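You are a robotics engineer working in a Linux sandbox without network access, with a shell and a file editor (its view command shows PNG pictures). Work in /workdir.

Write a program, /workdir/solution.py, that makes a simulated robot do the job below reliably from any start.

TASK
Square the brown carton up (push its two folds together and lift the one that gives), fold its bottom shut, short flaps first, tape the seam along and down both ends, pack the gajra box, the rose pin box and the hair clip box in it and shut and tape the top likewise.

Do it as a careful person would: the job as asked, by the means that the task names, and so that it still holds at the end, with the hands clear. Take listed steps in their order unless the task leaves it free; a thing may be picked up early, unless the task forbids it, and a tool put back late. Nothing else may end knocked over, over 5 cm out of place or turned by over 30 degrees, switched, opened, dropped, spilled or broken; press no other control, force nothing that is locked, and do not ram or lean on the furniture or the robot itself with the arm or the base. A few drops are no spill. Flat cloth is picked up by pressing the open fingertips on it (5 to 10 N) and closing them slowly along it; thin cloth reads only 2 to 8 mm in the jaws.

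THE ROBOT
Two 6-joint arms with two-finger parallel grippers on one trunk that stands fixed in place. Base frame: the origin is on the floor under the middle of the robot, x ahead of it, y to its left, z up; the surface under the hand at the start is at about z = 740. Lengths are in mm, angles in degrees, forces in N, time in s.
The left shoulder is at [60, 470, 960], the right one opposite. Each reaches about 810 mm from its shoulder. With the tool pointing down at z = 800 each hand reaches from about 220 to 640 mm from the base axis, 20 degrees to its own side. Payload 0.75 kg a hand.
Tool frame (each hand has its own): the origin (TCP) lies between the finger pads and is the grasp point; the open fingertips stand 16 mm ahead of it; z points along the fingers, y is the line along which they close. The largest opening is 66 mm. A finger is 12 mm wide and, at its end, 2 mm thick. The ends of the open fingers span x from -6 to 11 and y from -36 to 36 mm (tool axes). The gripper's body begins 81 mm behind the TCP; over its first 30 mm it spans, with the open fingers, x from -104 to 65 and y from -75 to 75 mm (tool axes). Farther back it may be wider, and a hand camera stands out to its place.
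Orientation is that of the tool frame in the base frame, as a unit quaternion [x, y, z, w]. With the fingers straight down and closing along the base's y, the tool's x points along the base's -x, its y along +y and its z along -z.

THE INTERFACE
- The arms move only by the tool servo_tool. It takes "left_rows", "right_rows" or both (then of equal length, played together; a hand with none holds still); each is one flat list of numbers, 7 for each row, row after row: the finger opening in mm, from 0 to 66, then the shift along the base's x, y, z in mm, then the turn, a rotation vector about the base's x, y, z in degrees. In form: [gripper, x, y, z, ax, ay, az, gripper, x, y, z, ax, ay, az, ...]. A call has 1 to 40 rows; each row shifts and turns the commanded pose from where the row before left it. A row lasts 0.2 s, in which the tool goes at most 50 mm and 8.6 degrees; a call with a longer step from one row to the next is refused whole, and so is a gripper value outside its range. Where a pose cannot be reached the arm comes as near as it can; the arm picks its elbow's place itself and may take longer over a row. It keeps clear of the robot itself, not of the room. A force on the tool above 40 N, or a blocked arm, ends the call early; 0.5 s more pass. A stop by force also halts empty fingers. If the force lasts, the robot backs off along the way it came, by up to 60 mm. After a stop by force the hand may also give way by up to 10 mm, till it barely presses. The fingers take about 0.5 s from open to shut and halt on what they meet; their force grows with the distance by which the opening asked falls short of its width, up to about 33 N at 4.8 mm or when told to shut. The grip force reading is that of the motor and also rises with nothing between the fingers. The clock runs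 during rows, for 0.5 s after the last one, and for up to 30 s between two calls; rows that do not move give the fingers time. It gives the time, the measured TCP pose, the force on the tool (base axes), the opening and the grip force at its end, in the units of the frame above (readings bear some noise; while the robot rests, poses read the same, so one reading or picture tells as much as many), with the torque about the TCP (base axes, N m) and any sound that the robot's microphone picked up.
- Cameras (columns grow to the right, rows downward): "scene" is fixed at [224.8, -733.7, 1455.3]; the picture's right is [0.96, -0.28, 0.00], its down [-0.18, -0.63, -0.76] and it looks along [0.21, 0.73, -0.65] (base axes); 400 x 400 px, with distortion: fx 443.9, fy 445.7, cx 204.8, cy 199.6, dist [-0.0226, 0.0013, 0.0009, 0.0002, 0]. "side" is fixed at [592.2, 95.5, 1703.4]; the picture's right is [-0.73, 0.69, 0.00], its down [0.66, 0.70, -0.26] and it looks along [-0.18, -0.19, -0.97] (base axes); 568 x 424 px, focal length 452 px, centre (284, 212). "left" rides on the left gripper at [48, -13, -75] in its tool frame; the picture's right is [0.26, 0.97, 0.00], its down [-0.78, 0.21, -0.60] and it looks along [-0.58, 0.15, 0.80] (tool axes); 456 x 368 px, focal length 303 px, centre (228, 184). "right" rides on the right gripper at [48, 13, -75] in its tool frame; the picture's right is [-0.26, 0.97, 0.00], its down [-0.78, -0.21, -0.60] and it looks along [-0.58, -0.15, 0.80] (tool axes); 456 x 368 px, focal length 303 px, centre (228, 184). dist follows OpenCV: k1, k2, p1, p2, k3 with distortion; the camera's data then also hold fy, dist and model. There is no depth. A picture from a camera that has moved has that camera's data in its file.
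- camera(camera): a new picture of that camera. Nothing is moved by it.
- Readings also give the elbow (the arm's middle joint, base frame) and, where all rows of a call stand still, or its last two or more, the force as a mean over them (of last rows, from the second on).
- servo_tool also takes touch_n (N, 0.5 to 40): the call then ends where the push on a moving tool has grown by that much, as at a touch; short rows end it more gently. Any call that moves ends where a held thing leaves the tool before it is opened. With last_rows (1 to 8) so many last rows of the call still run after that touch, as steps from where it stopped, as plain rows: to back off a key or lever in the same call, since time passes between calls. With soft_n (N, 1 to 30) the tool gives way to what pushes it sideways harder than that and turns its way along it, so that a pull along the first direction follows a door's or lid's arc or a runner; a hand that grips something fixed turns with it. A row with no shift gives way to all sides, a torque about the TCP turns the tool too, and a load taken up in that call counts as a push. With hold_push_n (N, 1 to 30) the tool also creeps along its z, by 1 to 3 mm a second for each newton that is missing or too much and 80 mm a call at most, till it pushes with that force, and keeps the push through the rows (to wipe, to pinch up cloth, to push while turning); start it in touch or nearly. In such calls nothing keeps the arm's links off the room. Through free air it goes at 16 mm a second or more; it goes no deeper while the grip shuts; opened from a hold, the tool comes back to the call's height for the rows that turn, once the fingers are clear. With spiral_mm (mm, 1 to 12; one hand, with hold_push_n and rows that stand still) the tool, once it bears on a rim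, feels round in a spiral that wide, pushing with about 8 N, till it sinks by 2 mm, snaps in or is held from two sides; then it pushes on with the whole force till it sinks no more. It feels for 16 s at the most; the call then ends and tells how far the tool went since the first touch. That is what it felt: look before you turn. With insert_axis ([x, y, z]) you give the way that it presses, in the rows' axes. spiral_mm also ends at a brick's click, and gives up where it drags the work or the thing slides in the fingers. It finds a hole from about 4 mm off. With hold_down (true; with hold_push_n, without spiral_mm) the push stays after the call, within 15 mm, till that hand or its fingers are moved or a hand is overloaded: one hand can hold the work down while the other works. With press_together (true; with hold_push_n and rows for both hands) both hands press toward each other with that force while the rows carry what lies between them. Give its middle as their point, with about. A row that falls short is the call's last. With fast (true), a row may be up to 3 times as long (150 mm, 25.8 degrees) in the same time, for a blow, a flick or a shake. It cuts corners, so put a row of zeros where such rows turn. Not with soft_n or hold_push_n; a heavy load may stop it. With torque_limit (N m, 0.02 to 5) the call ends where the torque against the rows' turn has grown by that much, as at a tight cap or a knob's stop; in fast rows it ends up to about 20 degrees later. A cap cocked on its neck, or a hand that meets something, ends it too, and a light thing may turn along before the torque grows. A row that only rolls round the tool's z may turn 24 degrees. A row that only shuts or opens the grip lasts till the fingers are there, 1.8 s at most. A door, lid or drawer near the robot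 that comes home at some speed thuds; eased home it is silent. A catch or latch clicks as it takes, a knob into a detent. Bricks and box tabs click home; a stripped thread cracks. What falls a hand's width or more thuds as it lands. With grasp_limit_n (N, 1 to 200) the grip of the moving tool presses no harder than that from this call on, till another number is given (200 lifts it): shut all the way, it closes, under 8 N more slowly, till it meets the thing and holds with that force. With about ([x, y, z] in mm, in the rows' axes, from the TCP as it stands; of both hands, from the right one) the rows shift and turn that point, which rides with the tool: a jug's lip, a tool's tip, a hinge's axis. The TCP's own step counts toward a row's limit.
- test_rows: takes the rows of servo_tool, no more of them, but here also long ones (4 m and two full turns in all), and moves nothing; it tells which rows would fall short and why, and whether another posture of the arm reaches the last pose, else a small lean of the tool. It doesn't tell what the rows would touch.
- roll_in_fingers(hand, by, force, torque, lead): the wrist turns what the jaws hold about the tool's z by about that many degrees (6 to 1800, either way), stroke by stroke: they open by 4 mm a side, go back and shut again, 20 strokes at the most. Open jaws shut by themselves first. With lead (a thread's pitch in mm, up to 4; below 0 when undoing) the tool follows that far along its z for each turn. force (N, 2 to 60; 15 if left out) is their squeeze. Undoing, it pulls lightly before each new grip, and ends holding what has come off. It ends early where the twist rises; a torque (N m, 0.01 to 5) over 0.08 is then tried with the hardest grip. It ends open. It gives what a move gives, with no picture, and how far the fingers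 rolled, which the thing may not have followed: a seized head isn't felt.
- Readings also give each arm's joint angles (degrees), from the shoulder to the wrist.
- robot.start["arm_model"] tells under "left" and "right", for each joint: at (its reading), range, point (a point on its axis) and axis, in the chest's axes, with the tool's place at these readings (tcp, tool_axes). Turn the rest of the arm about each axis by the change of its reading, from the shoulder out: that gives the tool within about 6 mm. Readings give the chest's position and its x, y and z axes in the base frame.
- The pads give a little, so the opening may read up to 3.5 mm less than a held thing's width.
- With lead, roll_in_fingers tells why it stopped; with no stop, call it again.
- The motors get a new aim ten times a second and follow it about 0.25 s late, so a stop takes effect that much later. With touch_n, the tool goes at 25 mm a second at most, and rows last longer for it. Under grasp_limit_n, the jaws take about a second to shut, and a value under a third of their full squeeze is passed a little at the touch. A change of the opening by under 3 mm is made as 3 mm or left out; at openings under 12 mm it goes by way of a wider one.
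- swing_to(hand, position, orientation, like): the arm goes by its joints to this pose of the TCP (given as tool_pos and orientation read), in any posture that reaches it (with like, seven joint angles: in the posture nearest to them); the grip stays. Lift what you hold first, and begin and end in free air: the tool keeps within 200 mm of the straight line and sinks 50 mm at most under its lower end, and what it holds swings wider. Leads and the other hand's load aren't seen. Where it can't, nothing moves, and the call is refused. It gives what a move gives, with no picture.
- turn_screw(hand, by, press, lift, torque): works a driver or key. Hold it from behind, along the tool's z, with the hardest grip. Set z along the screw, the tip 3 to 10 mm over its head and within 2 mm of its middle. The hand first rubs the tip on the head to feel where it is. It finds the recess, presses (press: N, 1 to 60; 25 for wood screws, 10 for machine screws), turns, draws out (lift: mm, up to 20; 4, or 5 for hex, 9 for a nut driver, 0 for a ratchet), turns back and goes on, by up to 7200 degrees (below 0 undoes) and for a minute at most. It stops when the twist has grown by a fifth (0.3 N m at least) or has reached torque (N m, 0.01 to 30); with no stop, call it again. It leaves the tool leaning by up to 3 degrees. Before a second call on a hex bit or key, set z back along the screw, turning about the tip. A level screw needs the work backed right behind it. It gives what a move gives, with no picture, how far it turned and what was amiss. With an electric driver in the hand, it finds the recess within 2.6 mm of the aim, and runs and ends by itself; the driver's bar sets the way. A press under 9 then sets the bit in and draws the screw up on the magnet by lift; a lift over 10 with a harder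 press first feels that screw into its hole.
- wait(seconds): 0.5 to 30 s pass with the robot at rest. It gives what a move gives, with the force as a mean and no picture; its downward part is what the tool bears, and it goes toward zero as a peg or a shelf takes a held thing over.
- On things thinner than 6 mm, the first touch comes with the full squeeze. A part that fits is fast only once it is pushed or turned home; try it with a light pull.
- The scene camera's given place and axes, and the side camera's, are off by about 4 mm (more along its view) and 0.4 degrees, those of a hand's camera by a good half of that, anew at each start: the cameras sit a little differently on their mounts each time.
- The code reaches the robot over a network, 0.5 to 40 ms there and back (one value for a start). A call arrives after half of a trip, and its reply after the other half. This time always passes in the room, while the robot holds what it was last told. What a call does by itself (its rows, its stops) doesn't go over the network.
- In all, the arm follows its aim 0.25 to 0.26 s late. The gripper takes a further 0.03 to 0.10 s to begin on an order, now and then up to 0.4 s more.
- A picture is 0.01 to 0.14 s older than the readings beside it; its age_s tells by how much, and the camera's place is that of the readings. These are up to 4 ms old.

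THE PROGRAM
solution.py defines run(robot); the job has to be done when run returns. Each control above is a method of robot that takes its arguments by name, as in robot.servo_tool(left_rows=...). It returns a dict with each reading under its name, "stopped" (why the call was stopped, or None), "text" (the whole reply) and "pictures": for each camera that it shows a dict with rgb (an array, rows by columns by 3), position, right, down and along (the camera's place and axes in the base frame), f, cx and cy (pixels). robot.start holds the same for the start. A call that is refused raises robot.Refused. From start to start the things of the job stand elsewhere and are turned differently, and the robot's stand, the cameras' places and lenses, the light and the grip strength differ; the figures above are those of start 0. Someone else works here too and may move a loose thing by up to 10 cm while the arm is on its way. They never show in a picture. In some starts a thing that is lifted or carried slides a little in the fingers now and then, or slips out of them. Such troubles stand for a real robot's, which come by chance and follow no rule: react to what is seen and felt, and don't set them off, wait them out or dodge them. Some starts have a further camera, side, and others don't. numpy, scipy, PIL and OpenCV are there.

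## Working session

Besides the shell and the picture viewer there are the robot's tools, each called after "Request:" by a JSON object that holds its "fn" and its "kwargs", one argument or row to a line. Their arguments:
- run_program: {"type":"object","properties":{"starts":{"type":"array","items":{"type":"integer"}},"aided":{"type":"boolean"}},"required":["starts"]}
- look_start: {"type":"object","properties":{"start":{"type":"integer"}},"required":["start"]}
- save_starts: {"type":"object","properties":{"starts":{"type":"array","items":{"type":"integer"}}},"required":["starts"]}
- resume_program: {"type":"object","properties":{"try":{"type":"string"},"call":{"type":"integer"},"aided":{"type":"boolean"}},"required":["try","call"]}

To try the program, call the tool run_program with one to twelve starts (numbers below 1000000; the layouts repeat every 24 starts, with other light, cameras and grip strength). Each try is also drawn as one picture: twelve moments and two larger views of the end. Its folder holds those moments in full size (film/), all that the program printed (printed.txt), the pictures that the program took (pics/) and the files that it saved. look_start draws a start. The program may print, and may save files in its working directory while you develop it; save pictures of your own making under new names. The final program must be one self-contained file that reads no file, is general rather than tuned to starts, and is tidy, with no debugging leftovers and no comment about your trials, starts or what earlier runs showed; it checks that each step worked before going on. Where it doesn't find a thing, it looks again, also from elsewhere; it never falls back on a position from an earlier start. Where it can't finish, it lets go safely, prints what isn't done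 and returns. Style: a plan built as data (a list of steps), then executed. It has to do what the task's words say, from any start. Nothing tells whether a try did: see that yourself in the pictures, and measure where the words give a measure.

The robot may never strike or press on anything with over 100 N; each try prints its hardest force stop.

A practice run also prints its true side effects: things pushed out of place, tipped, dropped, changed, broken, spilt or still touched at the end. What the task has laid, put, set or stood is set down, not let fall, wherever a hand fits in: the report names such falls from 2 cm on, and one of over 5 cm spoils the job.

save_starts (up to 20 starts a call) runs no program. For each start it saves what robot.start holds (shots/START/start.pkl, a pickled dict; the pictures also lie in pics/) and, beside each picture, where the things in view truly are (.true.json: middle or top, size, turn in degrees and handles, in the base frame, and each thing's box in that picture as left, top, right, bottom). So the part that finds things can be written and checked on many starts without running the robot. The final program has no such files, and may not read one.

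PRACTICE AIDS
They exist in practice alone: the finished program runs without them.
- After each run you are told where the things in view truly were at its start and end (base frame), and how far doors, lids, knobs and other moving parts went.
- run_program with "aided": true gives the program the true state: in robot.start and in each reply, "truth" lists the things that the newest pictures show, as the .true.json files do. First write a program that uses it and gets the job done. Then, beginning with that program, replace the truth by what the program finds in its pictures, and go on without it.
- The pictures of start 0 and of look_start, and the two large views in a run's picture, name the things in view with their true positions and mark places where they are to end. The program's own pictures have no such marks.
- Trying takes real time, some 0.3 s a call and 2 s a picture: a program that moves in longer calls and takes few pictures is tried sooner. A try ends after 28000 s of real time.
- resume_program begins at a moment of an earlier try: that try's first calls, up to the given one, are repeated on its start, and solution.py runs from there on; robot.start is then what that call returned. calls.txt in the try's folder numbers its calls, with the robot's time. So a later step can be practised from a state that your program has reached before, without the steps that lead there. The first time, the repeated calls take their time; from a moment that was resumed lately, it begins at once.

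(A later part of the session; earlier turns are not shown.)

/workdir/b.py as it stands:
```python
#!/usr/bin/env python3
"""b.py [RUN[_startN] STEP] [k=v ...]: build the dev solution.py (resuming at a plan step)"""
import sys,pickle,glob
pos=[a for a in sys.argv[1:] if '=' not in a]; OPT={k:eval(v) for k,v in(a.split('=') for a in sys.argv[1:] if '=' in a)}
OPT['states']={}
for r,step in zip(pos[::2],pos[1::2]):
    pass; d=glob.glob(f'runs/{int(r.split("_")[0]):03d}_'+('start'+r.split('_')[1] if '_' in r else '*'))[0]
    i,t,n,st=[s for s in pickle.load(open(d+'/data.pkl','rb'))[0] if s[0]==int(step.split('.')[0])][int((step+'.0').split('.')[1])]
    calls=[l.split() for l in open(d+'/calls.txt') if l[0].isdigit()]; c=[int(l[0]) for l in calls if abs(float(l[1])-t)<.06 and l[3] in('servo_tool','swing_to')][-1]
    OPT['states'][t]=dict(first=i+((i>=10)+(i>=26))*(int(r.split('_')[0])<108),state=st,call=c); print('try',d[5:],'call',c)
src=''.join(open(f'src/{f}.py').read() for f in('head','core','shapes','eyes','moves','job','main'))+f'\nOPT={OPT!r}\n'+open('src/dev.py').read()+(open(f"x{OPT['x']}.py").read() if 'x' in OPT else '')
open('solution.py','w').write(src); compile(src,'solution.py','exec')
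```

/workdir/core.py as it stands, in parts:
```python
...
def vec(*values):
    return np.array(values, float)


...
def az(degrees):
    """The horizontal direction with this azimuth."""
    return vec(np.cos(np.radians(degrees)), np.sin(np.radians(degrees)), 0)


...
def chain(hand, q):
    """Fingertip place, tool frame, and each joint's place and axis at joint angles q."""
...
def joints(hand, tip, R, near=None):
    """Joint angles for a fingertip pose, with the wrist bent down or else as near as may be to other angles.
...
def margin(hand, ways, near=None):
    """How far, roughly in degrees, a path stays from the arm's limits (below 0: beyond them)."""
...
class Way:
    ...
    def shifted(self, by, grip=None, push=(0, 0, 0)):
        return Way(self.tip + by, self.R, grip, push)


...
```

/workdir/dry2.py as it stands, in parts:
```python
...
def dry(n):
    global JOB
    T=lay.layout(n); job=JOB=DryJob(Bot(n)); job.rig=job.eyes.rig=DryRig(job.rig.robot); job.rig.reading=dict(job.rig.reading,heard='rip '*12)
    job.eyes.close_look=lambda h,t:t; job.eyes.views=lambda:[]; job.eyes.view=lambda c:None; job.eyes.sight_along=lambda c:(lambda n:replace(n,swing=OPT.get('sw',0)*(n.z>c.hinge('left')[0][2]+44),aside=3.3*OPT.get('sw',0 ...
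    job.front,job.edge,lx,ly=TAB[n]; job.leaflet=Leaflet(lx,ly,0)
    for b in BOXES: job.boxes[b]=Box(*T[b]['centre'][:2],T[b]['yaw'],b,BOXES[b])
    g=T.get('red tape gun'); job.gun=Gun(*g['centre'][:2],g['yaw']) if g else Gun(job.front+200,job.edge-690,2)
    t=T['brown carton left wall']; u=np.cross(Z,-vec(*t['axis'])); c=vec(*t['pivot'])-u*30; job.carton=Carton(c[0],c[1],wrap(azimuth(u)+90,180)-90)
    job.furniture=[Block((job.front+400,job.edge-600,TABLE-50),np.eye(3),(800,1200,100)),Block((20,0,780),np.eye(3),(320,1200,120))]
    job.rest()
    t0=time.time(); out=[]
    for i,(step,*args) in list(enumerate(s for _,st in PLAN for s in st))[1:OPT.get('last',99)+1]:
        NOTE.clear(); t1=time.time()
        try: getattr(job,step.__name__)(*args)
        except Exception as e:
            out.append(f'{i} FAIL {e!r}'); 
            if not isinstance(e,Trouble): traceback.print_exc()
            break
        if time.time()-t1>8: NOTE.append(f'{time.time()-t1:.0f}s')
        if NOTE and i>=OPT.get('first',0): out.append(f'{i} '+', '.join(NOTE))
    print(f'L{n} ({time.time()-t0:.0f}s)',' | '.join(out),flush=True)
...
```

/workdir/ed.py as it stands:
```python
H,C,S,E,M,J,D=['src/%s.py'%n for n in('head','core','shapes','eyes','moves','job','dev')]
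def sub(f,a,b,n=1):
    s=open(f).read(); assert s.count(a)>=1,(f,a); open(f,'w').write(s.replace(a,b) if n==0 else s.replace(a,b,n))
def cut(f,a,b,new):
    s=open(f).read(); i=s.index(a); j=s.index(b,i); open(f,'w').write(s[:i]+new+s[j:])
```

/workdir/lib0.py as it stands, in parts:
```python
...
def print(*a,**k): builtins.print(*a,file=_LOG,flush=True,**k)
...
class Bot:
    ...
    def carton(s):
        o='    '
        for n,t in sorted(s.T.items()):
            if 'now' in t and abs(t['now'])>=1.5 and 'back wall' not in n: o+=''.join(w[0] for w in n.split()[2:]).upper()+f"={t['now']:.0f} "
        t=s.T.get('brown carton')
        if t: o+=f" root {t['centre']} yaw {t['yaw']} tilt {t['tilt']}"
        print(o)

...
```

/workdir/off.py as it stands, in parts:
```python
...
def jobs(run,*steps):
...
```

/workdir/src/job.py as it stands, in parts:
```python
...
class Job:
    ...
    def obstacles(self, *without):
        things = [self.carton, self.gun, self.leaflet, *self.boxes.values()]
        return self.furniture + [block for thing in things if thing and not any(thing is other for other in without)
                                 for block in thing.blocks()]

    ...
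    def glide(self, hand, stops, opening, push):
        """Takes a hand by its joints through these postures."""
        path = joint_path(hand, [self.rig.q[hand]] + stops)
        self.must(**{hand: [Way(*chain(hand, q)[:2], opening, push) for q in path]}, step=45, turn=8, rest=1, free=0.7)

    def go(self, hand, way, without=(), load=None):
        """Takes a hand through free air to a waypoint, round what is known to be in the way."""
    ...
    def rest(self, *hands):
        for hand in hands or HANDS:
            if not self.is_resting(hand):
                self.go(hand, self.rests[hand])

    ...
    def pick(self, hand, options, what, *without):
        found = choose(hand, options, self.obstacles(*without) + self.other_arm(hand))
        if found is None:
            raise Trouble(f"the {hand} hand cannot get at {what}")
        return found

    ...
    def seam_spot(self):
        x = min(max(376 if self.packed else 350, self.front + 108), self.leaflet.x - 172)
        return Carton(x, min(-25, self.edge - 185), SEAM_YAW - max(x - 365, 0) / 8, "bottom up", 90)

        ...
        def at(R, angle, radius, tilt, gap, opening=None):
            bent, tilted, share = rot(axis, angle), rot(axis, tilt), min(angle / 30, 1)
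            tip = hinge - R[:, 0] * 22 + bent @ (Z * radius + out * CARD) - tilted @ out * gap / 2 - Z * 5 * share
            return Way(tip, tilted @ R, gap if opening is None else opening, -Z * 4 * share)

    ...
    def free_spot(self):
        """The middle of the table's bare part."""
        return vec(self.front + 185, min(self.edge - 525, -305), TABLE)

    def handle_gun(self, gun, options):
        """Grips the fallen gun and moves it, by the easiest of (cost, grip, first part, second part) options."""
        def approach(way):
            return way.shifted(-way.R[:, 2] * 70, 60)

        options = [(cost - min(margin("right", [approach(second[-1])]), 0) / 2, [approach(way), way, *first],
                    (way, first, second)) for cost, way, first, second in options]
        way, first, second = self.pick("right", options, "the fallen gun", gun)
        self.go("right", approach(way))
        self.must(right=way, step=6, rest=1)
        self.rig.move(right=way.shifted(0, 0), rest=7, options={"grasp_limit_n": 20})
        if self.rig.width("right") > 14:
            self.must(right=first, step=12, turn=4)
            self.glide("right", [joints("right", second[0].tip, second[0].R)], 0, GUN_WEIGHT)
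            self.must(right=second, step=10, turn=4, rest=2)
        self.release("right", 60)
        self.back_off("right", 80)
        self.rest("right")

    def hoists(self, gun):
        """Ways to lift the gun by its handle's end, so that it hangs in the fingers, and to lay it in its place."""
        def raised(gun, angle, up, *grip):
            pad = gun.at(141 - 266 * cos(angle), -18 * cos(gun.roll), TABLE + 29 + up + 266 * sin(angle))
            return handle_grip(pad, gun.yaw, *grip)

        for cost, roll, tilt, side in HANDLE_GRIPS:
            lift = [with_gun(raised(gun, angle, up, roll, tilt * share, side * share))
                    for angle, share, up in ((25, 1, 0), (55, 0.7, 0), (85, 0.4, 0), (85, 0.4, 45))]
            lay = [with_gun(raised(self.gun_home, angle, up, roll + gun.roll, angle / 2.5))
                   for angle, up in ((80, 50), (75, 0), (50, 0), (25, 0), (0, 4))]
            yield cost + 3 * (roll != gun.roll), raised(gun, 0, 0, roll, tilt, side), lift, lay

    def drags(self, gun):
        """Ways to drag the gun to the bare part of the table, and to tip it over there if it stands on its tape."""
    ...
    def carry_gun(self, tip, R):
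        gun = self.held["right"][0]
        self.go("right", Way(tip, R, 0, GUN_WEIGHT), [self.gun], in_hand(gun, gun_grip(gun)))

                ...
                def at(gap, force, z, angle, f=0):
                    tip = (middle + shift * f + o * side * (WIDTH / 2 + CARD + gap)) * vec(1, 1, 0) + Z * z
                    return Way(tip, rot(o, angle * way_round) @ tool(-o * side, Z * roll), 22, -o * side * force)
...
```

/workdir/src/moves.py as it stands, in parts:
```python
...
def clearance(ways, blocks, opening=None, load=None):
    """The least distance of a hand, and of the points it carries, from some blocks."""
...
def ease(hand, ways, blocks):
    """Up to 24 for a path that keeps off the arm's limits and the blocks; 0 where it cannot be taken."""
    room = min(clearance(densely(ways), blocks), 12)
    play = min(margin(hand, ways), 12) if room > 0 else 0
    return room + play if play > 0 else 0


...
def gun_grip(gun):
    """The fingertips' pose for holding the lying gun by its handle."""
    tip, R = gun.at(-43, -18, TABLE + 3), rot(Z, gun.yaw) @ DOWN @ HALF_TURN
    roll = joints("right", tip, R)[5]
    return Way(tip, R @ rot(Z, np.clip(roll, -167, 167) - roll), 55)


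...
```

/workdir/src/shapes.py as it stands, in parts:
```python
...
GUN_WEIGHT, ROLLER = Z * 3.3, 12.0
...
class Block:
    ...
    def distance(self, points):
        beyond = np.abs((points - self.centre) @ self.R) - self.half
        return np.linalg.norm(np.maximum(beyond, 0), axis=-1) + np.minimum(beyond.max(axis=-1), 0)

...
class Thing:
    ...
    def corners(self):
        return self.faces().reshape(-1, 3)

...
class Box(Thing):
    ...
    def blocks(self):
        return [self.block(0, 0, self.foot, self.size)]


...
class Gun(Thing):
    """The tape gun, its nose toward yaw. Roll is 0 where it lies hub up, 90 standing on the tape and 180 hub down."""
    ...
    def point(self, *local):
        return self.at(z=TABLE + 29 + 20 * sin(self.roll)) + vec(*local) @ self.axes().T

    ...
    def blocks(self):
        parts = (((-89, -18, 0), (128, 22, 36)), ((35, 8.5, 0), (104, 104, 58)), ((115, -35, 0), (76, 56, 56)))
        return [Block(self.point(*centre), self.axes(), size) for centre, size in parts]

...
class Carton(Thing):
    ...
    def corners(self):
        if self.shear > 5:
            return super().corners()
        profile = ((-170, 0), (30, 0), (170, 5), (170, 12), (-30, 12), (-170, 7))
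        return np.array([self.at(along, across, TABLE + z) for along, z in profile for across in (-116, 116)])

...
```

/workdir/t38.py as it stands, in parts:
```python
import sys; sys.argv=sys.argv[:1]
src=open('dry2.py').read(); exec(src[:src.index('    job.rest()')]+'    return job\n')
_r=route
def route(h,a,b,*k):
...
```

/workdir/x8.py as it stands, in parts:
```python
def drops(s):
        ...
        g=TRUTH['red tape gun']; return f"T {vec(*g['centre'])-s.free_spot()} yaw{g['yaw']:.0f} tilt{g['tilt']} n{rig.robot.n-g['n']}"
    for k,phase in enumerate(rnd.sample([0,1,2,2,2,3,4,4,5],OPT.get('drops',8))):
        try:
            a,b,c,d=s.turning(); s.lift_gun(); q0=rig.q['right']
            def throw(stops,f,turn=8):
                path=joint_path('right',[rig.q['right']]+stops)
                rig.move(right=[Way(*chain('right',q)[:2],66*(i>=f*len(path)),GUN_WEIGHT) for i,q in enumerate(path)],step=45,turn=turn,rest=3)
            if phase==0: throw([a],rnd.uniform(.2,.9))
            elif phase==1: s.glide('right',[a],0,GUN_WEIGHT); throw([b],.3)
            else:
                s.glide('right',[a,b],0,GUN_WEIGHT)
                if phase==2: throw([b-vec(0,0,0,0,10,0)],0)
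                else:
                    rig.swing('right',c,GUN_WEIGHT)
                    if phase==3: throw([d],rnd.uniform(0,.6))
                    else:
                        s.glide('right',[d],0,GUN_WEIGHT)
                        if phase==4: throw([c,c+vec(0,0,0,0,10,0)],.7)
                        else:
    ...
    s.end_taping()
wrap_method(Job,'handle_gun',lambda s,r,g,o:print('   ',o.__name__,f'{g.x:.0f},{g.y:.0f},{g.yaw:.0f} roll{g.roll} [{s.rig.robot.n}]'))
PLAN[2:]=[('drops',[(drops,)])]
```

Request:
{"fn": "run_program", "kwargs": {
  "starts": [36,38,39,40,41,43],
  "aided": true
}}

```text
start 36: the program ran to its end; ended at 503 s after 185 calls; force stops 0; side effects: none; picture: runs/116_start36/film.png
truly, at the start (base frame, mm): brown carton middle [443.0, -66.0, 742.0], turned -90.0 degrees; gajra box middle [363.0, 180.0, 758.0], turned 73.0 degrees; brown carton inside top [403.0, -66.0, 813.0], turned -90.0 degrees; rose pin box middle [469.0, 170.0, 755.0], turned 72.0 degrees; hair clip box middle [594.0, 182.0, 757.0], turned -57.0 degrees; brown carton left bottom flap middle [366.0, -36.0, 748.0], turned to 0.0 degrees (shut 90.0, open 0.0); brown carton front bottom flap middle [362.0, -66.0, 742.0], turned to 0.0 degrees (shut 90.0, open 0.0); brown carton left wall middle [443.0, -36.0, 748.0], turned to 2.0 degrees (shut 90.0, open 0.0); brown carton back bottom flap middle [362.0, -206.0, 751.0], turned to 0.0 degrees (shut 90.0, open 0.0); brown carton left top flap middle [520.0, -36.0, 748.0], turned to 0.0 degrees (shut 90.0, open 0.0); brown carton right bottom flap middle [366.0, -236.0, 744.0], turned to -0.0 degrees (shut 90.0, open 0.0); brown carton back wall middle [443.0, -206.0, 751.0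], turned to 178.0 degrees (shut 90.0, open 0.0); brown carton front top flap middle [524.0, -66.0, 742.0], turned to 0.0 degrees (shut 90.0, open 0.0); brown carton right wall middle [443.0, -236.0, 744.0], turned to 2.0 degrees (shut 90.0, open 0.0); brown carton back top flap middle [524.0, -206.0, 751.0], turned to 0.0 degrees (shut 90.0, open 0.0)
truly, at the end (base frame, mm): brown carton middle [343.0, -89.0, 856.0], turned -18.0 degrees; gajra box middle [324.0, 237.0, 758.0], turned 0.0 degrees; brown carton inside top [365.0, -21.0, 896.0], turned -18.0 degrees; rose pin box middle [458.0, 238.0, 755.0], turned 0.0 degrees; hair clip box middle [594.0, 182.0, 757.0], turned -57.0 degrees; silk kerchief middle [454.0, -664.0, 763.0], its own corners [[330.0, -673.0, 788.0], [403.0, -546.0, 740.0], [604.0, -647.0, 750.0], [547.0, -777.0, 768.0]], 30% lying open; brown carton back bottom flap middle [393.0, 45.0, 938.0], turned to -0.1 degrees (shut 90.0, open 0.0); brown carton left bottom flap middle [272.0, 10.0, 934.0], turned to 0.6 degrees (shut 90.0, open 0.0); brown carton back wall middle [393.0, 45.0, 856.0], turned to 92.9 degrees (shut 90.0, open 0.0); brown carton left wall middle [271.0, 10.0, 856.0], turned to 87.1 degrees (shut 90.0, open 0.0); red tape gun middle [466.0, -435.0, 769.0], turned 3.0 degrees
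truly, parts that move: brown carton left bottom flap turns from 90 (shut) to 0 (open) degrees: 0 at the start, 0 to 0.6 on the way, 0.6 at the end; brown carton front bottom flap turns from 90 (shut) to 0 (open) degrees: 0 at the start, -0.2 to 0.4 on the way, -0.2 at the end; brown carton left wall turns from 90 (shut) to 0 (open) degrees: 2 at the start, 2 to 135 on the way, 87.1 at the end; brown carton back bottom flap turns from 90 (shut) to 0 (open) degrees: 0 at the start, -0.1 to 0 on the way, -0.1 at the end; brown carton left top flap turns from 90 (shut) to 0 (open) degrees: 0 at the start, 0 to 0 on the way, -0 at the end; brown carton right bottom flap turns from 90 (shut) to 0 (open) degrees: -0 at the start, -0 to -0 on the way, -0 at the end; brown carton back wall turns from 90 (shut) to 0 (open) degrees: 178 at the start, 45 to 178 on the way, 92.9 at the end; brown carton front top flap turns from 90 (shut) to 0 (open) degrees: 0 at the start, 0 to 2.1 on the way, 1.1 at the end

start 38: the program ran to its end; ended at 490 s after 200 calls; force stops 0; side effects: none; picture: runs/116_start38/film.png
truly, at the start (base frame, mm): brown carton middle [397.0, -129.0, 742.0], turned -90.0 degrees; gajra box middle [297.0, 59.0, 758.0], turned 108.0 degrees; brown carton inside top [358.0, -129.0, 813.0], turned -90.0 degrees; rose pin box middle [520.0, 186.0, 755.0], turned 10.0 degrees; hair clip box middle [429.0, 52.0, 757.0], turned -49.0 degrees; brown carton back bottom flap middle [315.0, -269.0, 751.0], turned to 0.0 degrees (shut 90.0, open 0.0); brown carton back wall middle [396.0, -269.0, 751.0], turned to 178.0 degrees (shut 90.0, open 0.0); brown carton back top flap middle [478.0, -270.0, 751.0], turned to 0.0 degrees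 (shut 90.0, open 0.0); brown carton front bottom flap middle [316.0, -129.0, 742.0], turned to 0.0 degrees (shut 90.0, open 0.0); brown carton left bottom flap middle [320.0, -99.0, 748.0], turned to 0.0 degrees (shut 90.0, open 0.0); brown carton left wall middle [397.0, -99.0, 748.0], turned to 2.0 degrees (shut 90.0, open 0.0); brown carton front top flap middle [478.0, -130.0, 742.0], turned to 0.0 degrees (shut 90.0, open 0.0); brown carton left top flap middle [475.0, -100.0, 748.0], turned to 0.0 degrees (shut 90.0, open 0.0); red tape gun middle [416.0, -468.0, 769.0], turned 14.0 degrees; carton leaflet middle [630.0, -96.0, 873.0], turned -85.0 degrees
truly, at the end (base frame, mm): brown carton middle [345.0, -63.0, 856.0], turned -11.0 degrees; gajra box middle [298.0, 185.0, 758.0], turned -178.0 degrees; brown carton inside top [358.0, 8.0, 896.0], turned -11.0 degrees; rose pin box middle [520.0, 186.0, 755.0], turned 10.0 degrees; hair clip box middle [480.0, 105.0, 757.0], turned 86.0 degrees; brown carton front bottom flap middle [345.0, -63.0, 938.0], turned to 0.2 degrees (shut 90.0, open 0.0); brown carton back bottom flap middle [381.0, 76.0, 938.0], turned to -0.4 degrees (shut 90.0, open 0.0); red tape gun middle [485.0, -242.0, 769.0], turned 121.0 degrees; brown carton back wall middle [381.0, 76.0, 856.0], turned to 94.3 degrees (shut 90.0, open 0.0); brown carton left bottom flap middle [263.0, 25.0, 934.0], turned to 0.4 degrees (shut 90.0, open 0.0); brown carton left wall middle [263.0, 25.0, 856.0], turned to 85.7 degrees (shut 90.0, open 0.0); brown carton right bottom flap middle [463.0, -12.0, 934.0], turned to -0.0 degrees (shut 90.0, open 0.0); brown carton front top flap middle [345.0, -63.0, 775.0], turned to 0.4 degrees (shut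 90.0, open 0.0); brown carton back top flap middle [381.0, 76.0, 775.0], turned to 0.6 degrees (shut 90.0, open 0.0); silk kerchief middle [413.0, -691.0, 765.0], its own corners [[305.0, -710.0, 804.0], [325.0, -595.0, 740.0], [553.0, -729.0, 741.0], [463.0, -815.0, 776.0]], 27% lying open
truly, parts that move: brown carton back bottom flap turns from 90 (shut) to 0 (open) degrees: 0 at the start, -0.4 to 0 on the way, -0.4 at the end; brown carton back wall turns from 90 (shut) to 0 (open) degrees: 178 at the start, 45 to 178 on the way, 94.3 at the end; brown carton back top flap turns from 90 (shut) to 0 (open) degrees: 0 at the start, 0 to 0.6 on the way, 0.6 at the end; brown carton front bottom flap turns from 90 (shut) to 0 (open) degrees: 0 at the start, 0 to 0.2 on the way, 0.2 at the end; brown carton left bottom flap turns from 90 (shut) to 0 (open) degrees: 0 at the start, 0 to 0.4 on the way, 0.4 at the end; brown carton left wall turns from 90 (shut) to 0 (open) degrees: 2 at the start, 2 to 135 on the way, 85.7 at the end; brown carton front top flap turns from 90 (shut) to 0 (open) degrees: 0 at the start, 0 to 1.5 on the way, 0.4 at the end; brown carton left top flap turns from 90 (shut) to 0 (open) degrees: 0 at the start, 0 to 0 on the way, -0 at the end

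start 39: the program ran to its end; ended at 555 s after 224 calls; force stops 0; side effects: none; picture: runs/116_start39/film.png
truly, at the start (base frame, mm): brown carton middle [416.0, -93.0, 742.0], turned -71.0 degrees; gajra box middle [318.0, 163.0, 758.0], turned -73.0 degrees; brown carton inside top [379.0, -106.0, 813.0], turned -71.0 degrees; rose pin box middle [449.0, 147.0, 755.0], turned 49.0 degrees; hair clip box middle [685.0, 144.0, 757.0], turned 45.0 degrees; brown carton left bottom flap middle [333.0, -90.0, 748.0], turned to 0.0 degrees (shut 90.0, open 0.0); brown carton front bottom flap middle [339.0, -119.0, 742.0], turned to 0.0 degrees (shut 90.0, open 0.0); brown carton left wall middle [407.0, -65.0, 748.0], turned to 2.0 degrees (shut 90.0, open 0.0); brown carton back bottom flap middle [384.0, -252.0, 751.0], turned to 0.0 degrees (shut 90.0, open 0.0); brown carton back wall middle [461.0, -226.0, 751.0], turned to 178.0 degrees (shut 90.0, open 0.0); brown carton left top flap middle [480.0, -40.0, 748.0], turned to 0.0 degrees (shut 90.0, open 0.0); brown carton front top flap middle [493.0, -67.0, 742.0], turned to 0.0 degrees (shut 90.0, open 0.0); brown carton right bottom flap middle [397.0, -279.0, 744.0], turned to -0.0 degrees (shut 90.0, open 0.0); brown carton back top flap middle [538.0, -200.0, 751.0], turned to 0.0 degrees (shut 90.0, open 0.0); red tape gun middle [440.0, -410.0, 769.0], turned 3.0 degrees; carton leaflet middle [727.0, -184.0, 873.0], turned -88.0 degrees
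truly, at the end (base frame, mm): brown carton middle [336.0, -95.0, 856.0], turned -17.0 degrees; gajra box middle [326.0, 242.0, 758.0], turned 0.0 degrees; brown carton inside top [358.0, -27.0, 896.0], turned -17.0 degrees; rose pin box middle [462.0, 239.0, 755.0], turned 0.0 degrees; hair clip box middle [625.0, 219.0, 757.0], turned 46.0 degrees; brown carton front bottom flap middle [336.0, -95.0, 938.0], turned to -0.1 degrees (shut 90.0, open 0.0); red tape gun middle [453.0, -409.0, 769.0], turned 4.0 degrees; brown carton back bottom flap middle [385.0, 40.0, 938.0], turned to 0.0 degrees (shut 90.0, open 0.0); brown carton right bottom flap middle [458.0, -58.0, 934.0], turned to -0.0 degrees (shut 90.0, open 0.0); brown carton left bottom flap middle [263.0, 3.0, 934.0], turned to 0.0 degrees (shut 90.0, open 0.0); brown carton front top flap middle [337.0, -95.0, 775.0], turned to 0.8 degrees (shut 90.0, open 0.0); brown carton back wall middle [385.0, 40.0, 856.0], turned to 92.4 degrees (shut 90.0, open 0.0); brown carton right wall middle [458.0, -58.0, 856.0], turned to 87.6 degrees (shut 90.0, open 0.0); silk kerchief middle [463.0, -641.0, 765.0], its own corners [[355.0, -660.0, 804.0], [375.0, -545.0, 740.0], [603.0, -679.0, 741.0], [513.0, -765.0, 776.0]], 27% lying open; brown carton left wall middle [263.0, 3.0, 856.0], turned to 87.6 degrees (shut 90.0, open 0.0)
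truly, parts that move: brown carton left bottom flap turns from 90 (shut) to 0 (open) degrees: 0 at the start, 0 to 0 on the way, 0 at the end; brown carton front bottom flap turns from 90 (shut) to 0 (open) degrees: 0 at the start, -0.1 to 0.1 on the way, -0.1 at the end; brown carton left wall turns from 90 (shut) to 0 (open) degrees: 2 at the start, 2 to 135 on the way, 87.6 at the end; brown carton back bottom flap turns from 90 (shut) to 0 (open) degrees: 0 at the start, -0.3 to 0 on the way, 0 at the end; brown carton back wall turns from 90 (shut) to 0 (open) degrees: 178 at the start, 45 to 178 on the way, 92.4 at the end; brown carton left top flap turns from 90 (shut) to 0 (open) degrees: 0 at the start, 0 to 0 on the way, 0 at the end; brown carton front top flap turns from 90 (shut) to 0 (open) degrees: 0 at the start, 0 to 1.4 on the way, 0.8 at the end; brown carton right bottom flap turns from 90 (shut) to 0 (open) degrees: -0 at the start, -0 to -0 on the way, -0 at the end

start 40: the program ran to its end; ended at 473 s after 184 calls; force stops 1, the hardest at 40 N; side effects: none; picture: runs/116_start40/film.png
truly, at the start (base frame, mm): brown carton middle [371.0, -51.0, 742.0], turned -93.0 degrees; gajra box middle [387.0, 113.0, 758.0], turned -167.0 degrees; brown carton inside top [332.0, -49.0, 813.0], turned -93.0 degrees; rose pin box middle [387.0, 213.0, 755.0], turned -17.0 degrees; hair clip box middle [512.0, 115.0, 757.0], turned 71.0 degrees; brown carton back bottom flap middle [284.0, -187.0, 751.0], turned to 0.0 degrees (shut 90.0, open 0.0); brown carton back wall middle [365.0, -191.0, 751.0], turned to 178.0 degrees (shut 90.0, open 0.0); brown carton left bottom flap middle [295.0, -17.0, 748.0], turned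 to 0.0 degrees (shut 90.0, open 0.0); brown carton right bottom flap middle [286.0, -217.0, 744.0], turned to -0.0 degrees (shut 90.0, open 0.0); brown carton front bottom flap middle [290.0, -47.0, 742.0], turned to 0.0 degrees (shut 90.0, open 0.0); brown carton left wall middle [373.0, -21.0, 748.0], turned to 2.0 degrees (shut 90.0, open 0.0); brown carton right wall middle [363.0, -221.0, 744.0], turned to 2.0 degrees (shut 90.0, open 0.0); brown carton back top flap middle [446.0, -195.0, 751.0], turned to 0.0 degrees (shut 90.0, open 0.0); brown carton right top flap middle [441.0, -225.0, 744.0], turned to -0.0 degrees (shut 90.0, open 0.0); brown carton front top flap middle [452.0, -55.0, 742.0], turned to 0.0 degrees (shut 90.0, open 0.0); brown carton left top flap middle [450.0, -25.0, 748.0], turned to 0.0 degrees (shut 90.0, open 0.0)
truly, at the end (base frame, mm): brown carton middle [328.0, -95.0, 856.0], turned -18.0 degrees; gajra box middle [401.0, 241.0, 758.0], turned 1.0 degrees; brown carton inside top [350.0, -27.0, 896.0], turned -18.0 degrees; rose pin box middle [267.0, 240.0, 755.0], turned 0.0 degrees; hair clip box middle [526.0, 241.0, 757.0], turned 180.0 degrees; silk kerchief middle [413.0, -641.0, 765.0], its own corners [[305.0, -660.0, 804.0], [325.0, -545.0, 740.0], [553.0, -679.0, 741.0], [463.0, -765.0, 776.0]], 27% lying open; brown carton back bottom flap middle [377.0, 40.0, 938.0], turned to 0.2 degrees (shut 90.0, open 0.0); brown carton left bottom flap middle [256.0, 4.0, 934.0], turned to 0.0 degrees (shut 90.0, open 0.0); brown carton back wall middle [377.0, 40.0, 856.0], turned to 92.0 degrees (shut 90.0, open 0.0); brown carton left wall middle [256.0, 4.0, 856.0], turned to 88.0 degrees (shut 90.0, open 0.0); red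 tape gun middle [425.0, -367.0, 769.0], turned -6.0 degrees
truly, parts that move: brown carton back bottom flap turns from 90 (shut) to 0 (open) degrees: 0 at the start, -0.4 to 0.2 on the way, 0.2 at the end; brown carton back wall turns from 90 (shut) to 0 (open) degrees: 178 at the start, 45 to 178 on the way, 92 at the end; brown carton left bottom flap turns from 90 (shut) to 0 (open) degrees: 0 at the start, 0 to 0 on the way, 0 at the end; brown carton right bottom flap turns from 90 (shut) to 0 (open) degrees: -0 at the start, -0 to -0 on the way, -0 at the end; brown carton front bottom flap turns from 90 (shut) to 0 (open) degrees: 0 at the start, -0.5 to 0.1 on the way, -0.5 at the end; brown carton left wall turns from 90 (shut) to 0 (open) degrees: 2 at the start, 2 to 135 on the way, 88 at the end; brown carton right wall turns from 90 (shut) to 0 (open) degrees: 2 at the start, 2 to 135 on the way, 88 at the end; brown carton back top flap turns from 90 (shut) to 0 (open) degrees: 0 at the start, -0.9 to 0.1 on the way, -0.2 at the end

start 41: the program ran to its end; ended at 590 s after 207 calls; force stops 0; side effects: none; picture: runs/116_start41/film.png
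truly, at the start (base frame, mm): brown carton middle [424.0, -127.0, 742.0], turned -61.0 degrees; gajra box middle [380.0, 127.0, 758.0], turned 101.0 degrees; brown carton inside top [389.0, -146.0, 813.0], turned -61.0 degrees; rose pin box middle [528.0, 96.0, 755.0], turned -76.0 degrees; hair clip box middle [674.0, 127.0, 757.0], turned -154.0 degrees; brown carton left bottom flap middle [341.0, -138.0, 748.0], turned to 0.0 degrees (shut 90.0, open 0.0); brown carton front bottom flap middle [353.0, -166.0, 742.0], turned to 0.0 degrees (shut 90.0, open 0.0); brown carton left wall middle [409.0, -100.0, 748.0], turned to 2.0 degrees (shut 90.0, open 0.0); brown carton back bottom flap middle [421.0, -288.0, 751.0], turned to 0.0 degrees (shut 90.0, open 0.0); brown carton left top flap middle [477.0, -63.0, 748.0], turned to 0.0 degrees (shut 90.0, open 0.0); brown carton front top flap middle [495.0, -87.0, 742.0], turned to 0.0 degrees (shut 90.0, open 0.0); brown carton back wall middle [492.0, -249.0, 751.0], turned to 178.0 degrees (shut 90.0, open 0.0); brown carton back top flap middle [563.0, -209.0, 751.0], turned to 0.0 degrees (shut 90.0, open 0.0); red tape gun middle [483.0, -486.0, 769.0], turned 8.0 degrees
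truly, at the end (base frame, mm): brown carton middle [409.0, -73.0, 856.0], turned -14.0 degrees; gajra box middle [382.0, 190.0, 758.0], turned -179.0 degrees; brown carton inside top [426.0, -3.0, 896.0], turned -14.0 degrees; rose pin box middle [530.0, 105.0, 755.0], turned -75.0 degrees; hair clip box middle [602.0, 113.0, 757.0], turned -153.0 degrees; red tape gun middle [475.0, -487.0, 769.0], turned 9.0 degrees; brown carton front bottom flap middle [409.0, -73.0, 938.0], turned to -0.3 degrees (shut 90.0, open 0.0); silk kerchief middle [513.0, -691.0, 765.0], its own corners [[405.0, -710.0, 804.0], [425.0, -595.0, 740.0], [653.0, -729.0, 741.0], [563.0, -815.0, 776.0]], 27% lying open
truly, parts that move: brown carton left bottom flap turns from 90 (shut) to 0 (open) degrees: 0 at the start, 0 to 0 on the way, 0 at the end; brown carton front bottom flap turns from 90 (shut) to 0 (open) degrees: 0 at the start, -0.3 to 0.4 on the way, -0.3 at the end; brown carton left wall turns from 90 (shut) to 0 (open) degrees: 2 at the start, 2 to 135 on the way, 85.7 at the end; brown carton back bottom flap turns from 90 (shut) to 0 (open) degrees: 0 at the start, -1.4 to 0.3 on the way, 0.3 at the end; brown carton left top flap turns from 90 (shut) to 0 (open) degrees: 0 at the start, 0 to 0 on the way, 0 at the end; brown carton front top flap turns from 90 (shut) to 0 (open) degrees: 0 at the start, -0.5 to 1.4 on the way, 0.4 at the end; brown carton back wall turns from 90 (shut) to 0 (open) degrees: 178 at the start, 45 to 178 on the way, 94.3 at the end; brown carton back top flap turns from 90 (shut) to 0 (open) degrees: 0 at the start, -0.1 to 0.5 on the way, 0.5 at the end

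start 43: the program ran to its end; ended at 532 s after 202 calls; force stops 0; side effects: none; picture: runs/116_start43/film.png
truly, at the start (base frame, mm): brown carton middle [354.0, -72.0, 742.0], turned -73.0 degrees; gajra box middle [352.0, 137.0, 758.0], turned 131.0 degrees; brown carton inside top [316.0, -83.0, 813.0], turned -73.0 degrees; rose pin box middle [525.0, 14.0, 755.0], turned 72.0 degrees; hair clip box middle [478.0, 164.0, 757.0], turned -63.0 degrees; brown carton left wall middle [346.0, -43.0, 748.0], turned to 2.0 degrees (shut 90.0, open 0.0); brown carton back bottom flap middle [317.0, -229.0, 751.0], turned to 0.0 degrees (shut 90.0, open 0.0); brown carton left top flap middle [420.0, -21.0, 748.0], turned to 0.0 degrees (shut 90.0, open 0.0); brown carton back wall middle [395.0, -206.0, 751.0], turned to 178.0 degrees (shut 90.0, open 0.0); brown carton front bottom flap middle [276.0, -95.0, 742.0], turned to 0.0 degrees (shut 90.0, open 0.0); brown carton left bottom flap middle [272.0, -65.0, 748.0], turned to 0.0 degrees (shut 90.0, open 0.0); brown carton right bottom flap middle [329.0, -257.0, 744.0], turned to -0.0 degrees (shut 90.0, open 0.0); brown carton right wall middle [404.0, -235.0, 744.0], turned to 2.0 degrees (shut 90.0, open 0.0); brown carton front top flap middle [432.0, -48.0, 742.0], turned to 0.0 degrees (shut 90.0, open 0.0); brown carton back top flap middle [473.0, -182.0, 751.0], turned to 0.0 degrees (shut 90.0, open 0.0); brown carton right top flap middle [478.0, -212.0, 744.0], turned to -0.0 degrees (shut 90.0, open 0.0)
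truly, at the end (base frame, mm): brown carton middle [345.0, -88.0, 856.0], turned -13.0 degrees; gajra box middle [322.0, 240.0, 758.0], turned -180.0 degrees; brown carton inside top [361.0, -18.0, 896.0], turned -13.0 degrees; rose pin box middle [554.0, 244.0, 755.0], turned 179.0 degrees; hair clip box middle [478.0, 164.0, 757.0], turned -63.0 degrees; brown carton front bottom flap middle [345.0, -88.0, 938.0], turned to -0.4 degrees (shut 90.0, open 0.0); brown carton back bottom flap middle [385.0, 50.0, 938.0], turned to 0.5 degrees (shut 90.0, open 0.0); red tape gun middle [523.0, -434.0, 769.0], turned 1.0 degrees; brown carton left bottom flap middle [266.0, 4.0, 934.0], turned to 0.3 degrees (shut 90.0, open 0.0); brown carton back wall middle [385.0, 50.0, 856.0], turned to 93.7 degrees (shut 90.0, open 0.0); brown carton right bottom flap middle [464.0, -42.0, 934.0], turned to -0.0 degrees (shut 90.0, open 0.0); brown carton front top flap middle [345.0, -87.0, 775.0], turned to 0.9 degrees (shut 90.0, open 0.0); brown carton left wall middle [266.0, 4.0, 856.0], turned to 86.3 degrees (shut 90.0, open 0.0); brown carton right wall middle [465.0, -41.0, 856.0], turned to 86.3 degrees (shut 90.0, open 0.0)
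truly, parts that move: brown carton left wall turns from 90 (shut) to 0 (open) degrees: 2 at the start, 2 to 135 on the way, 86.3 at the end; brown carton back bottom flap turns from 90 (shut) to 0 (open) degrees: 0 at the start, -0.3 to 1.4 on the way, 0.5 at the end; brown carton left top flap turns from 90 (shut) to 0 (open) degrees: 0 at the start, -0.2 to 0 on the way, -0.2 at the end; brown carton back wall turns from 90 (shut) to 0 (open) degrees: 178 at the start, 45 to 178 on the way, 93.7 at the end; brown carton front bottom flap turns from 90 (shut) to 0 (open) degrees: 0 at the start, -0.4 to 0.3 on the way, -0.4 at the end; brown carton left bottom flap turns from 90 (shut) to 0 (open) degrees: 0 at the start, 0 to 0.3 on the way, 0.3 at the end; brown carton right bottom flap turns from 90 (shut) to 0 (open) degrees: -0 at the start, -0 to -0 on the way, -0 at the end; brown carton right wall turns from 90 (shut) to 0 (open) degrees: 2 at the start, 2 to 135 on the way, 86.3 at the end
```

```bash
cd /workdir && for s in 36 38 39 40 41 43; do echo == $s; sed -n '/== 8/,$p' runs/116_start$s/log.txt | grep -v -E 'margin|gun red' | cut -c1-170 ; done; grep -B3 -A3 STOPPED runs/116_start40/log.txt | cut -c1-170
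```

```text
== 36
== 8 drops  [326|119] T 369,-163,151 sh87 f1,0,-0,-0
  moved? Gun share 0.52 area 4705 d 6
   HEARD thud
drop 1 [154] roll 180 T [ 105. -158.   27.] yaw-134 tilt176 n0
   STOPPED stopped in row 17 (right hand): the held thing left the tool; the commanded pose is now the measured one
  fetch trouble stopped in row 17 (right hand): the held thing left the tool T [ 210. -175.   27.] yaw-37 tilt176 n0
!! FAILED AttributeError("'list' object has no attribute '__name__'") ['f:2208', 'drops:2257', 'fetch_gun:1690', 'g:2128', '<lambda>:2262']
[503|185] T 368,-22,161 sh87 f1,-0,-0,-0
real 542s
== 38
== 8 drops  [302|112] T 371,-162,148 sh88 f0,0,-0,-0
drop 2 [146] roll 0 T [30. 77. 29.] yaw134 tilt0 n0
   STOPPED stopped in row 12 (right hand): the held thing left the tool; the commanded pose is now the measured one
  trouble stopped in row 12 (right hand): the held thing left the tool
  fetched [165] T [49. 69. 29.] yaw122 tilt0 n0
   STOPPED stopped in row 9 (right hand): the held thing left the tool; the commanded pose is now the measured one
  trouble stopped in row 9 (right hand): the held thing left the tool
  fetch trouble the right hand cannot get at the fallen gun T [76. 67. 29.] yaw121 tilt0 n0
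  fetch trouble the right hand cannot get at the fallen gun T [76. 67. 29.] yaw121 tilt0 n0
  fetch trouble the right hand cannot get at the fallen gun T [76. 67. 29.] yaw121 tilt0 n0
!! FAILED RuntimeError('lost') ['run:2220', 'execute:2053', 'f:2208', 'drops:2259']
[490|200] T 363,6,168 sh86 f0,0,-0,-0
real 529s
== 39
== 8 drops  [345|133] T 365,-141,151 sh88 f0,0,-0,0
drop 2 [166] roll 0 T [47. 40. 29.] yaw171 tilt0 n0
drop 0 [187] roll 0 T [-10.  61.  29.] yaw-157 tilt0 n0
   HEARD thud
drop 1 [209] roll 180 T [158.  -8.  27.] yaw-75 tilt176 n0
!! FAILED AttributeError("'list' object has no attribute '__name__'") ['f:2208', 'drops:2257', 'fetch_gun:1690', 'g:2128', '<lambda>:2262']
[555|224] T 360,-28,161 sh88 f0,-0,-0,0
real 588s
== 40
== 8 drops  [365|138] T 362,-138,149 sh88 f0,0,-0,0
   STOPPED stopped in row 9 (right hand): the force on the tool passed its limit at 40 N (the readings are from after the
  trouble stopped in row 9 (right hand): the force on the tool passed its limit at 40 N (the readings are from after the stop)
!! FAILED AttributeError("'list' object has no attribute '__name__'") ['f:2208', 'drops:2257', 'fetch_gun:1690', 'g:2128', '<lambda>:2262']
[473|184] T 352,-28,161 sh88 f0,-0,-0,0
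real 462s
== 41
== 8 drops  [310|111] T 405,-164,148 sh88 f0,0,-0,0
drop 2 [145] roll 0 T [58. 66. 29.] yaw137 tilt0 n0
  moved? Gun share 0.51 area 12667 d 4
   HEARD thud
drop 5 [170] roll 0 T [ 24.  28. 367.] yaw41 tilt136 n12
  moved? Gun share 0.68 area 14719 d 2
drop 2 [192] roll 180 T [-88.  21.  27.] yaw107 tilt176 n0
!! FAILED AttributeError("'list' object has no attribute '__name__'") ['f:2208', 'drops:2257', 'fetch_gun:1690', 'g:2128', '<lambda>:2262']
[590|207] T 430,-2,166 sh86 f0,-0,-0,0
real 642s
== 43
== 8 drops  [314|117] T 360,-164,150 sh88 f0,0,-0,0
drop 2 [150] roll 0 T [51. 42. 29.] yaw131 tilt0 n0
   HEARD thud
drop 2 [172] roll 180 T [  89. -225.   27.] yaw-151 tilt176 n0
   STOPPED stopped in row 19 (right hand): the held thing left the tool; the commanded pose is now the measured one
  fetch trouble stopped in row 19 (right hand): the held thing left the tool T [ 174. -181.   27.] yaw-32 tilt176 n0
!! FAILED AttributeError("'list' object has no attribute '__name__'") ['f:2208', 'drops:2257', 'fetch_gun:1690', 'g:2128', '<lambda>:2262']
[532|202] T 365,-19,166 sh86 f0,-0,-0,0
real 602s
== 6 stand_up  [298|118] T 421,-92,-85 sh57
== 7 bend_square  [317|124] R[439 -160 898] e[0 -1 3] F[0 1 2] g3 T 375,-128,-91 sh62 f-0,-0,0,0
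== 8 drops  [365|138] T 362,-138,149 sh88 f0,0,-0,0
   STOPPED stopped in row 9 (right hand): the force on the tool passed its limit at 40 N (the readings are from after the
  trouble stopped in row 9 (right hand): the force on the tool passed its limit at 40 N (the readings are from after the stop)
!! FAILED AttributeError("'list' object has no attribute '__name__'") ['f:2208', 'drops:2257', 'fetch_gun:1690', 'g:2128', '<lambda>:2262']
[473|184] T 352,-28,161 sh88 f0,-0,-0,0
```

```bash
cd /workdir && grep -n -B4 -A1 -i "left the tool\|passed its" runs/116_start{36,38,40,43}/calls.txt | cut -c1-200 | head -60; tail -3 runs/116_start40/calls.txt
```

```text
182 472.6 s servo_tool
183 472.6 s camera
184 472.6 s camera
```

```bash
cd /workdir && f(){ awk -v a=$2 -v b=$3 '$1>=a&&$1<=b{printf "%s:%s:%s ",$1,$2,substr($4,1,3)}' runs/116_start$1/calls.txt; echo; }; f 36 154 172; f 43 172 190; f 40 146 172; f 38 146 185; cat > t35.py <<'E'
exec(open('off.py').read())
tag,job,feed=next(jobs('116_start36',8)); print(job.gun); job.gun_home=job.gun
for g in (Gun(*(job.free_spot()+vec(105,-158,0))[:2],-134,180),Gun(*(job.free_spot()+vec(79,-30,0))[:2],-145,180)):
  job.gun=g
  def approach(way): return way.shifted(-way.R[:, 2] * 70, 60)
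  way,first,second=job.pick('right',[(c,[approach(w),w,*f],(w,f,s)) for c,w,f,s in job.hoists(g)],'',g)
  for w in [way,*first,*second]: print(w.tip,joints('right',w.tip,w.R),w.R[:,2]*100)
  print('nose',g.at(141))
tag,job,feed=next(jobs('116_start40',8)); print(job.gun,job.leaflet,job.front,job.edge)
for n,c,r,T in feed.SH:
    if n>146 and c=='side': t=T['red tape gun']; print(n,t['centre'],t['yaw'],t['tilt'],t['n'],r['right_tool_pos'])
E
python3 t35.py
```

```text
154:397.8:cam 155:404.3:cam 156:404.3:cam 157:416.6:ser 158:419.7:ser 159:422.8:ser 160:430.4:ser 161:431.5:ser 162:434.2:ser 163:438.4:ser 164:439.7:ser 165:441.4:ser 166:442.3:ser 167:446.1:ser 168:447.4:ser 169:448.7:ser 170:450.1:ser 171:450.1:cam 172:450.1:cam 
172:431.9:cam 173:437.9:cam 174:437.9:cam 175:448.6:ser 176:451.7:ser 177:455.2:ser 178:462.8:ser 179:464.0:ser 180:466.6:ser 181:471.5:ser 182:472.8:ser 183:474.6:ser 184:475.5:ser 185:478.1:ser 186:479.4:ser 187:480.8:ser 188:482.1:ser 189:482.2:cam 190:482.2:cam 
146:379.1:ser 147:383.0:ser 148:384.6:ser 149:386.7:ser 150:394.6:ser 151:398.3:ser 152:398.3:cam 153:398.4:cam 154:398.5:cam 155:398.5:cam 156:406.9:ser 157:406.9:cam 158:406.9:cam 159:410.4:ser 160:412.5:ser 161:415.9:ser 162:418.2:ser 163:419.9:ser 164:423.1:ser 165:428.2:ser 166:429.8:ser 167:431.5:ser 168:437.7:ser 169:439.0:ser 170:440.3:ser 171:441.7:ser 172:441.7:cam 
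146:373.1:cam 147:380.1:cam 148:380.2:cam 149:387.2:cam 150:387.3:cam 151:397.9:ser 152:397.9:cam 153:397.9:cam 154:401.3:ser 155:403.3:ser 156:406.2:ser 157:407.5:ser 158:409.3:ser 159:410.2:ser 160:413.9:ser 161:415.3:ser 162:416.6:ser 163:417.9:ser 164:418.0:cam 165:418.0:cam 166:424.4:cam 167:424.5:cam 168:434.7:ser 169:434.7:cam 170:434.7:cam 171:438.2:ser 172:440.1:ser 173:442.4:ser 174:443.8:ser 175:445.5:ser 176:446.4:ser 177:450.2:ser 178:451.5:ser 179:452.8:ser 180:454.2:ser 181:454.2:cam 182:454.2:cam 183:462.0:ser 184:463.4:ser 185:464.7:ser 
Gun(x=np.float64(463.0), y=np.float64(-437.0), yaw=np.float64(3.0), roll=0)
[ 656. -375.  755.] [  -2.   50.   83.   69.   34. -103.] [ 49.  51. -71.]
[ 638. -393.  867.] [ -4.  34.  87.  56.  41. -88.] [ 49.  51. -71.]
[ 574. -460.  970.] [ -9.  18.  86.  30.  60. -67.] [ 36.  38. -85.]
[ 481. -556. 1015.] [-20.   8.  88.  17.  77. -68.] [ 21.  22. -95.]
[ 481. -556. 1060.] [-20.   7.  80.  16.  86. -66.] [ 21.  22. -95.]
[ 569. -449. 1064.] [ 2.  7. 84.  1. 57. -1.] [ 53.   3. -85.]
[ 546. -451. 1009.] [ 2.  5. 97.  1. 49. -1.] [ 50.   3. -87.]
[ 441. -456.  954.] [  2.  -6. 117.   1.  49.  -1.] [ 34.   2. -94.]
[ 377. -460.  862.] [  2.  -3. 131.   0.  41.  -2.] [ 17.   1. -98.]
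[ 340. -461.  753.] [  2.  16. 136.   0.  28.  -1.] [   0.    0. -100.]
nose [ 448. -564.  740.]Traceback (most recent call last):
  File "/workdir/t35.py", line 6, in <module>
    way,first,second=job.pick('right',[(c,[approach(w),w,*f],(w,f,s)) for c,w,f,s in job.hoists(g)],'',g)
                     ~~~~~~~~^^^^^^^^^^^^^^^^^^^^^^^^^^^^^^^^^^^^^^^^^^^^^^^^^^^^^^^^^^^^^^^^^^^^^^^^^^^^
  File "<string>", line 1059, in pick
Trouble: the right hand cannot get at 
```

```bash
cd /workdir && cat > e61.py <<'E'
from ed import *
cut(J,'''        options = [(cost - min(margin("right", [approach(second''','''        self.go("right", approach(way))''','''        def rated(cost, way, first, second):
            ways = [approach(way), way, *first]
            cost -= 4 * min(clearance(ways, self.leaflet.blocks()) - 10, 0) + min(margin("right", [approach(second[-1])]), 0) / 2
            return cost, ways, (way, first, second)

        way, first, second = self.pick("right", [rated(*option) for option in options], "the fallen gun", gun, self.leaflet)
''')
sub(J,'''raised(gun, angle, up, roll, tilt * share, side * share))''','''raised(gun, angle, up, roll, max(tilt * share, angle / 2 - 45), side * share))''')
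sub(J,'''((80, 50), (75, 0), (50, 0), (25, 0), (0, 4))''','''((85, 50), (82, 6), (68, 4), (50, 0), (25, 0), (0, 4))''')
sub('x8.py','''o.__name__''','''len(o)''')
sub('x8.py','''            elif phase==1: s.glide('right',[a],0,GUN_WEIGHT);''','''            elif phase==1: s.carry_gun(*chain('right',a)[:2]);''')
sub('x8.py','''s.glide('right',[a,b],0,GUN_WEIGHT)''','''s.carry_gun(*chain('right',a)[:2]); s.glide('right',[b],0,GUN_WEIGHT)''')
E
python3 e61.py; cat > t39.py <<'E'
import sys,random; k=int(sys.argv[1]); sys.argv=sys.argv[:1]
src=open('dry2.py').read(); exec(src[:src.index('    job.rest()')]+'    return job\n')
rnd=random.Random(k)
for n in(0,2,5,14,17,19)[k::2]:
    job=dry(n); job.rest(); job.gun_home=job.gun; job.carton=replace(job.seam_spot(),left=50,right=50,near=90,far=90); o=[]; N=0; t0=time.time()
    while N<60:
        p=job.free_spot()+vec(rnd.uniform(-100,230),rnd.uniform(-280,110),0); g=job.gun=Gun(p[0],p[1],rnd.uniform(-180,180),rnd.choice((0,90,180)))
        pts=np.r_[g.blocks()[0].corners(),[g.point(153,-50,0)],[g.point(35,8,0)+az(a)*50 for a in range(0,360,45)]]; pts[:,2]=745
        if min(b.distance(pts).min() for b in job.leaflet.blocks()+job.carton.blocks())<0 or g.at(20)[1]<job.edge-800: continue
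        N+=1; way=gun_grip(g); handy=g.at(-125)[1]>job.edge-775 and ease("right",[way,way.shifted(Z*40)],job.obstacles(g)[1:])
        if handy and not g.roll: continue
        try: job.handle_gun(g,[*job.drags(g),*(job.hoists(g) if handy and g.roll==180 else ())])
        except Trouble as e: o.append(f'no{(p-job.free_spot())[:2]}{g.yaw:.0f}/{g.roll} h{g.at(-90)[:2]}')
    print(n,*o,round(time.time()-t0))
E
(OMP_NUM_THREADS=1 python3 t39.py 0 & OMP_NUM_THREADS=1 python3 t39.py 1; wait)
```

```text
Traceback (most recent call last):
  File "/workdir/t39.py", line 8, in <module>
    pts=np.r_[g.blocks()[0].corners(),[g.point(153,-50,0)],[g.point(35,8,0)+az(a)*50 for a in range(0,360,45)]]; pts[:,2]=745
              ^^^^^^^^^^^^^^^^^^^^^
AttributeError: 'Block' object has no attribute 'corners'
Traceback (most recent call last):
  File "/workdir/t39.py", line 8, in <module>
    pts=np.r_[g.blocks()[0].corners(),[g.point(153,-50,0)],[g.point(35,8,0)+az(a)*50 for a in range(0,360,45)]]; pts[:,2]=745
              ^^^^^^^^^^^^^^^^^^^^^
AttributeError: 'Block' object has no attribute 'corners'
```

```bash
cd /workdir && sed -i 's/g.blocks()\[0\].corners()/g.blocks()[0].faces().reshape(-1,3)/' t39.py; (OMP_NUM_THREADS=1 python3 t39.py 0 & OMP_NUM_THREADS=1 python3 t39.py 1; wait)
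```

```text
0 12
5 no[ 212. -223.]141/90 h[ 722. -687.] no[ 138. -249.]-155/90 h[ 660. -618.] 13
17 13
2 no[ 25. 107.]-127/0 h[ 520. -127.] 13
14 13
19 no[-17. 101.]-126/0 h[ 473. -131.] 13
```

```bash
cd /workdir && OMP_NUM_THREADS=1 ./dry2.py 14 17 2>&1 | tail -5; ./b.py cap=8 cap1=5 && cp -r src bak/s117
```

```text
L17 (8s) 3 pull | 19 pack:r~-4 | 21 pack:r~-4 | 23 pack:r~-4
L14 (10s) 
```

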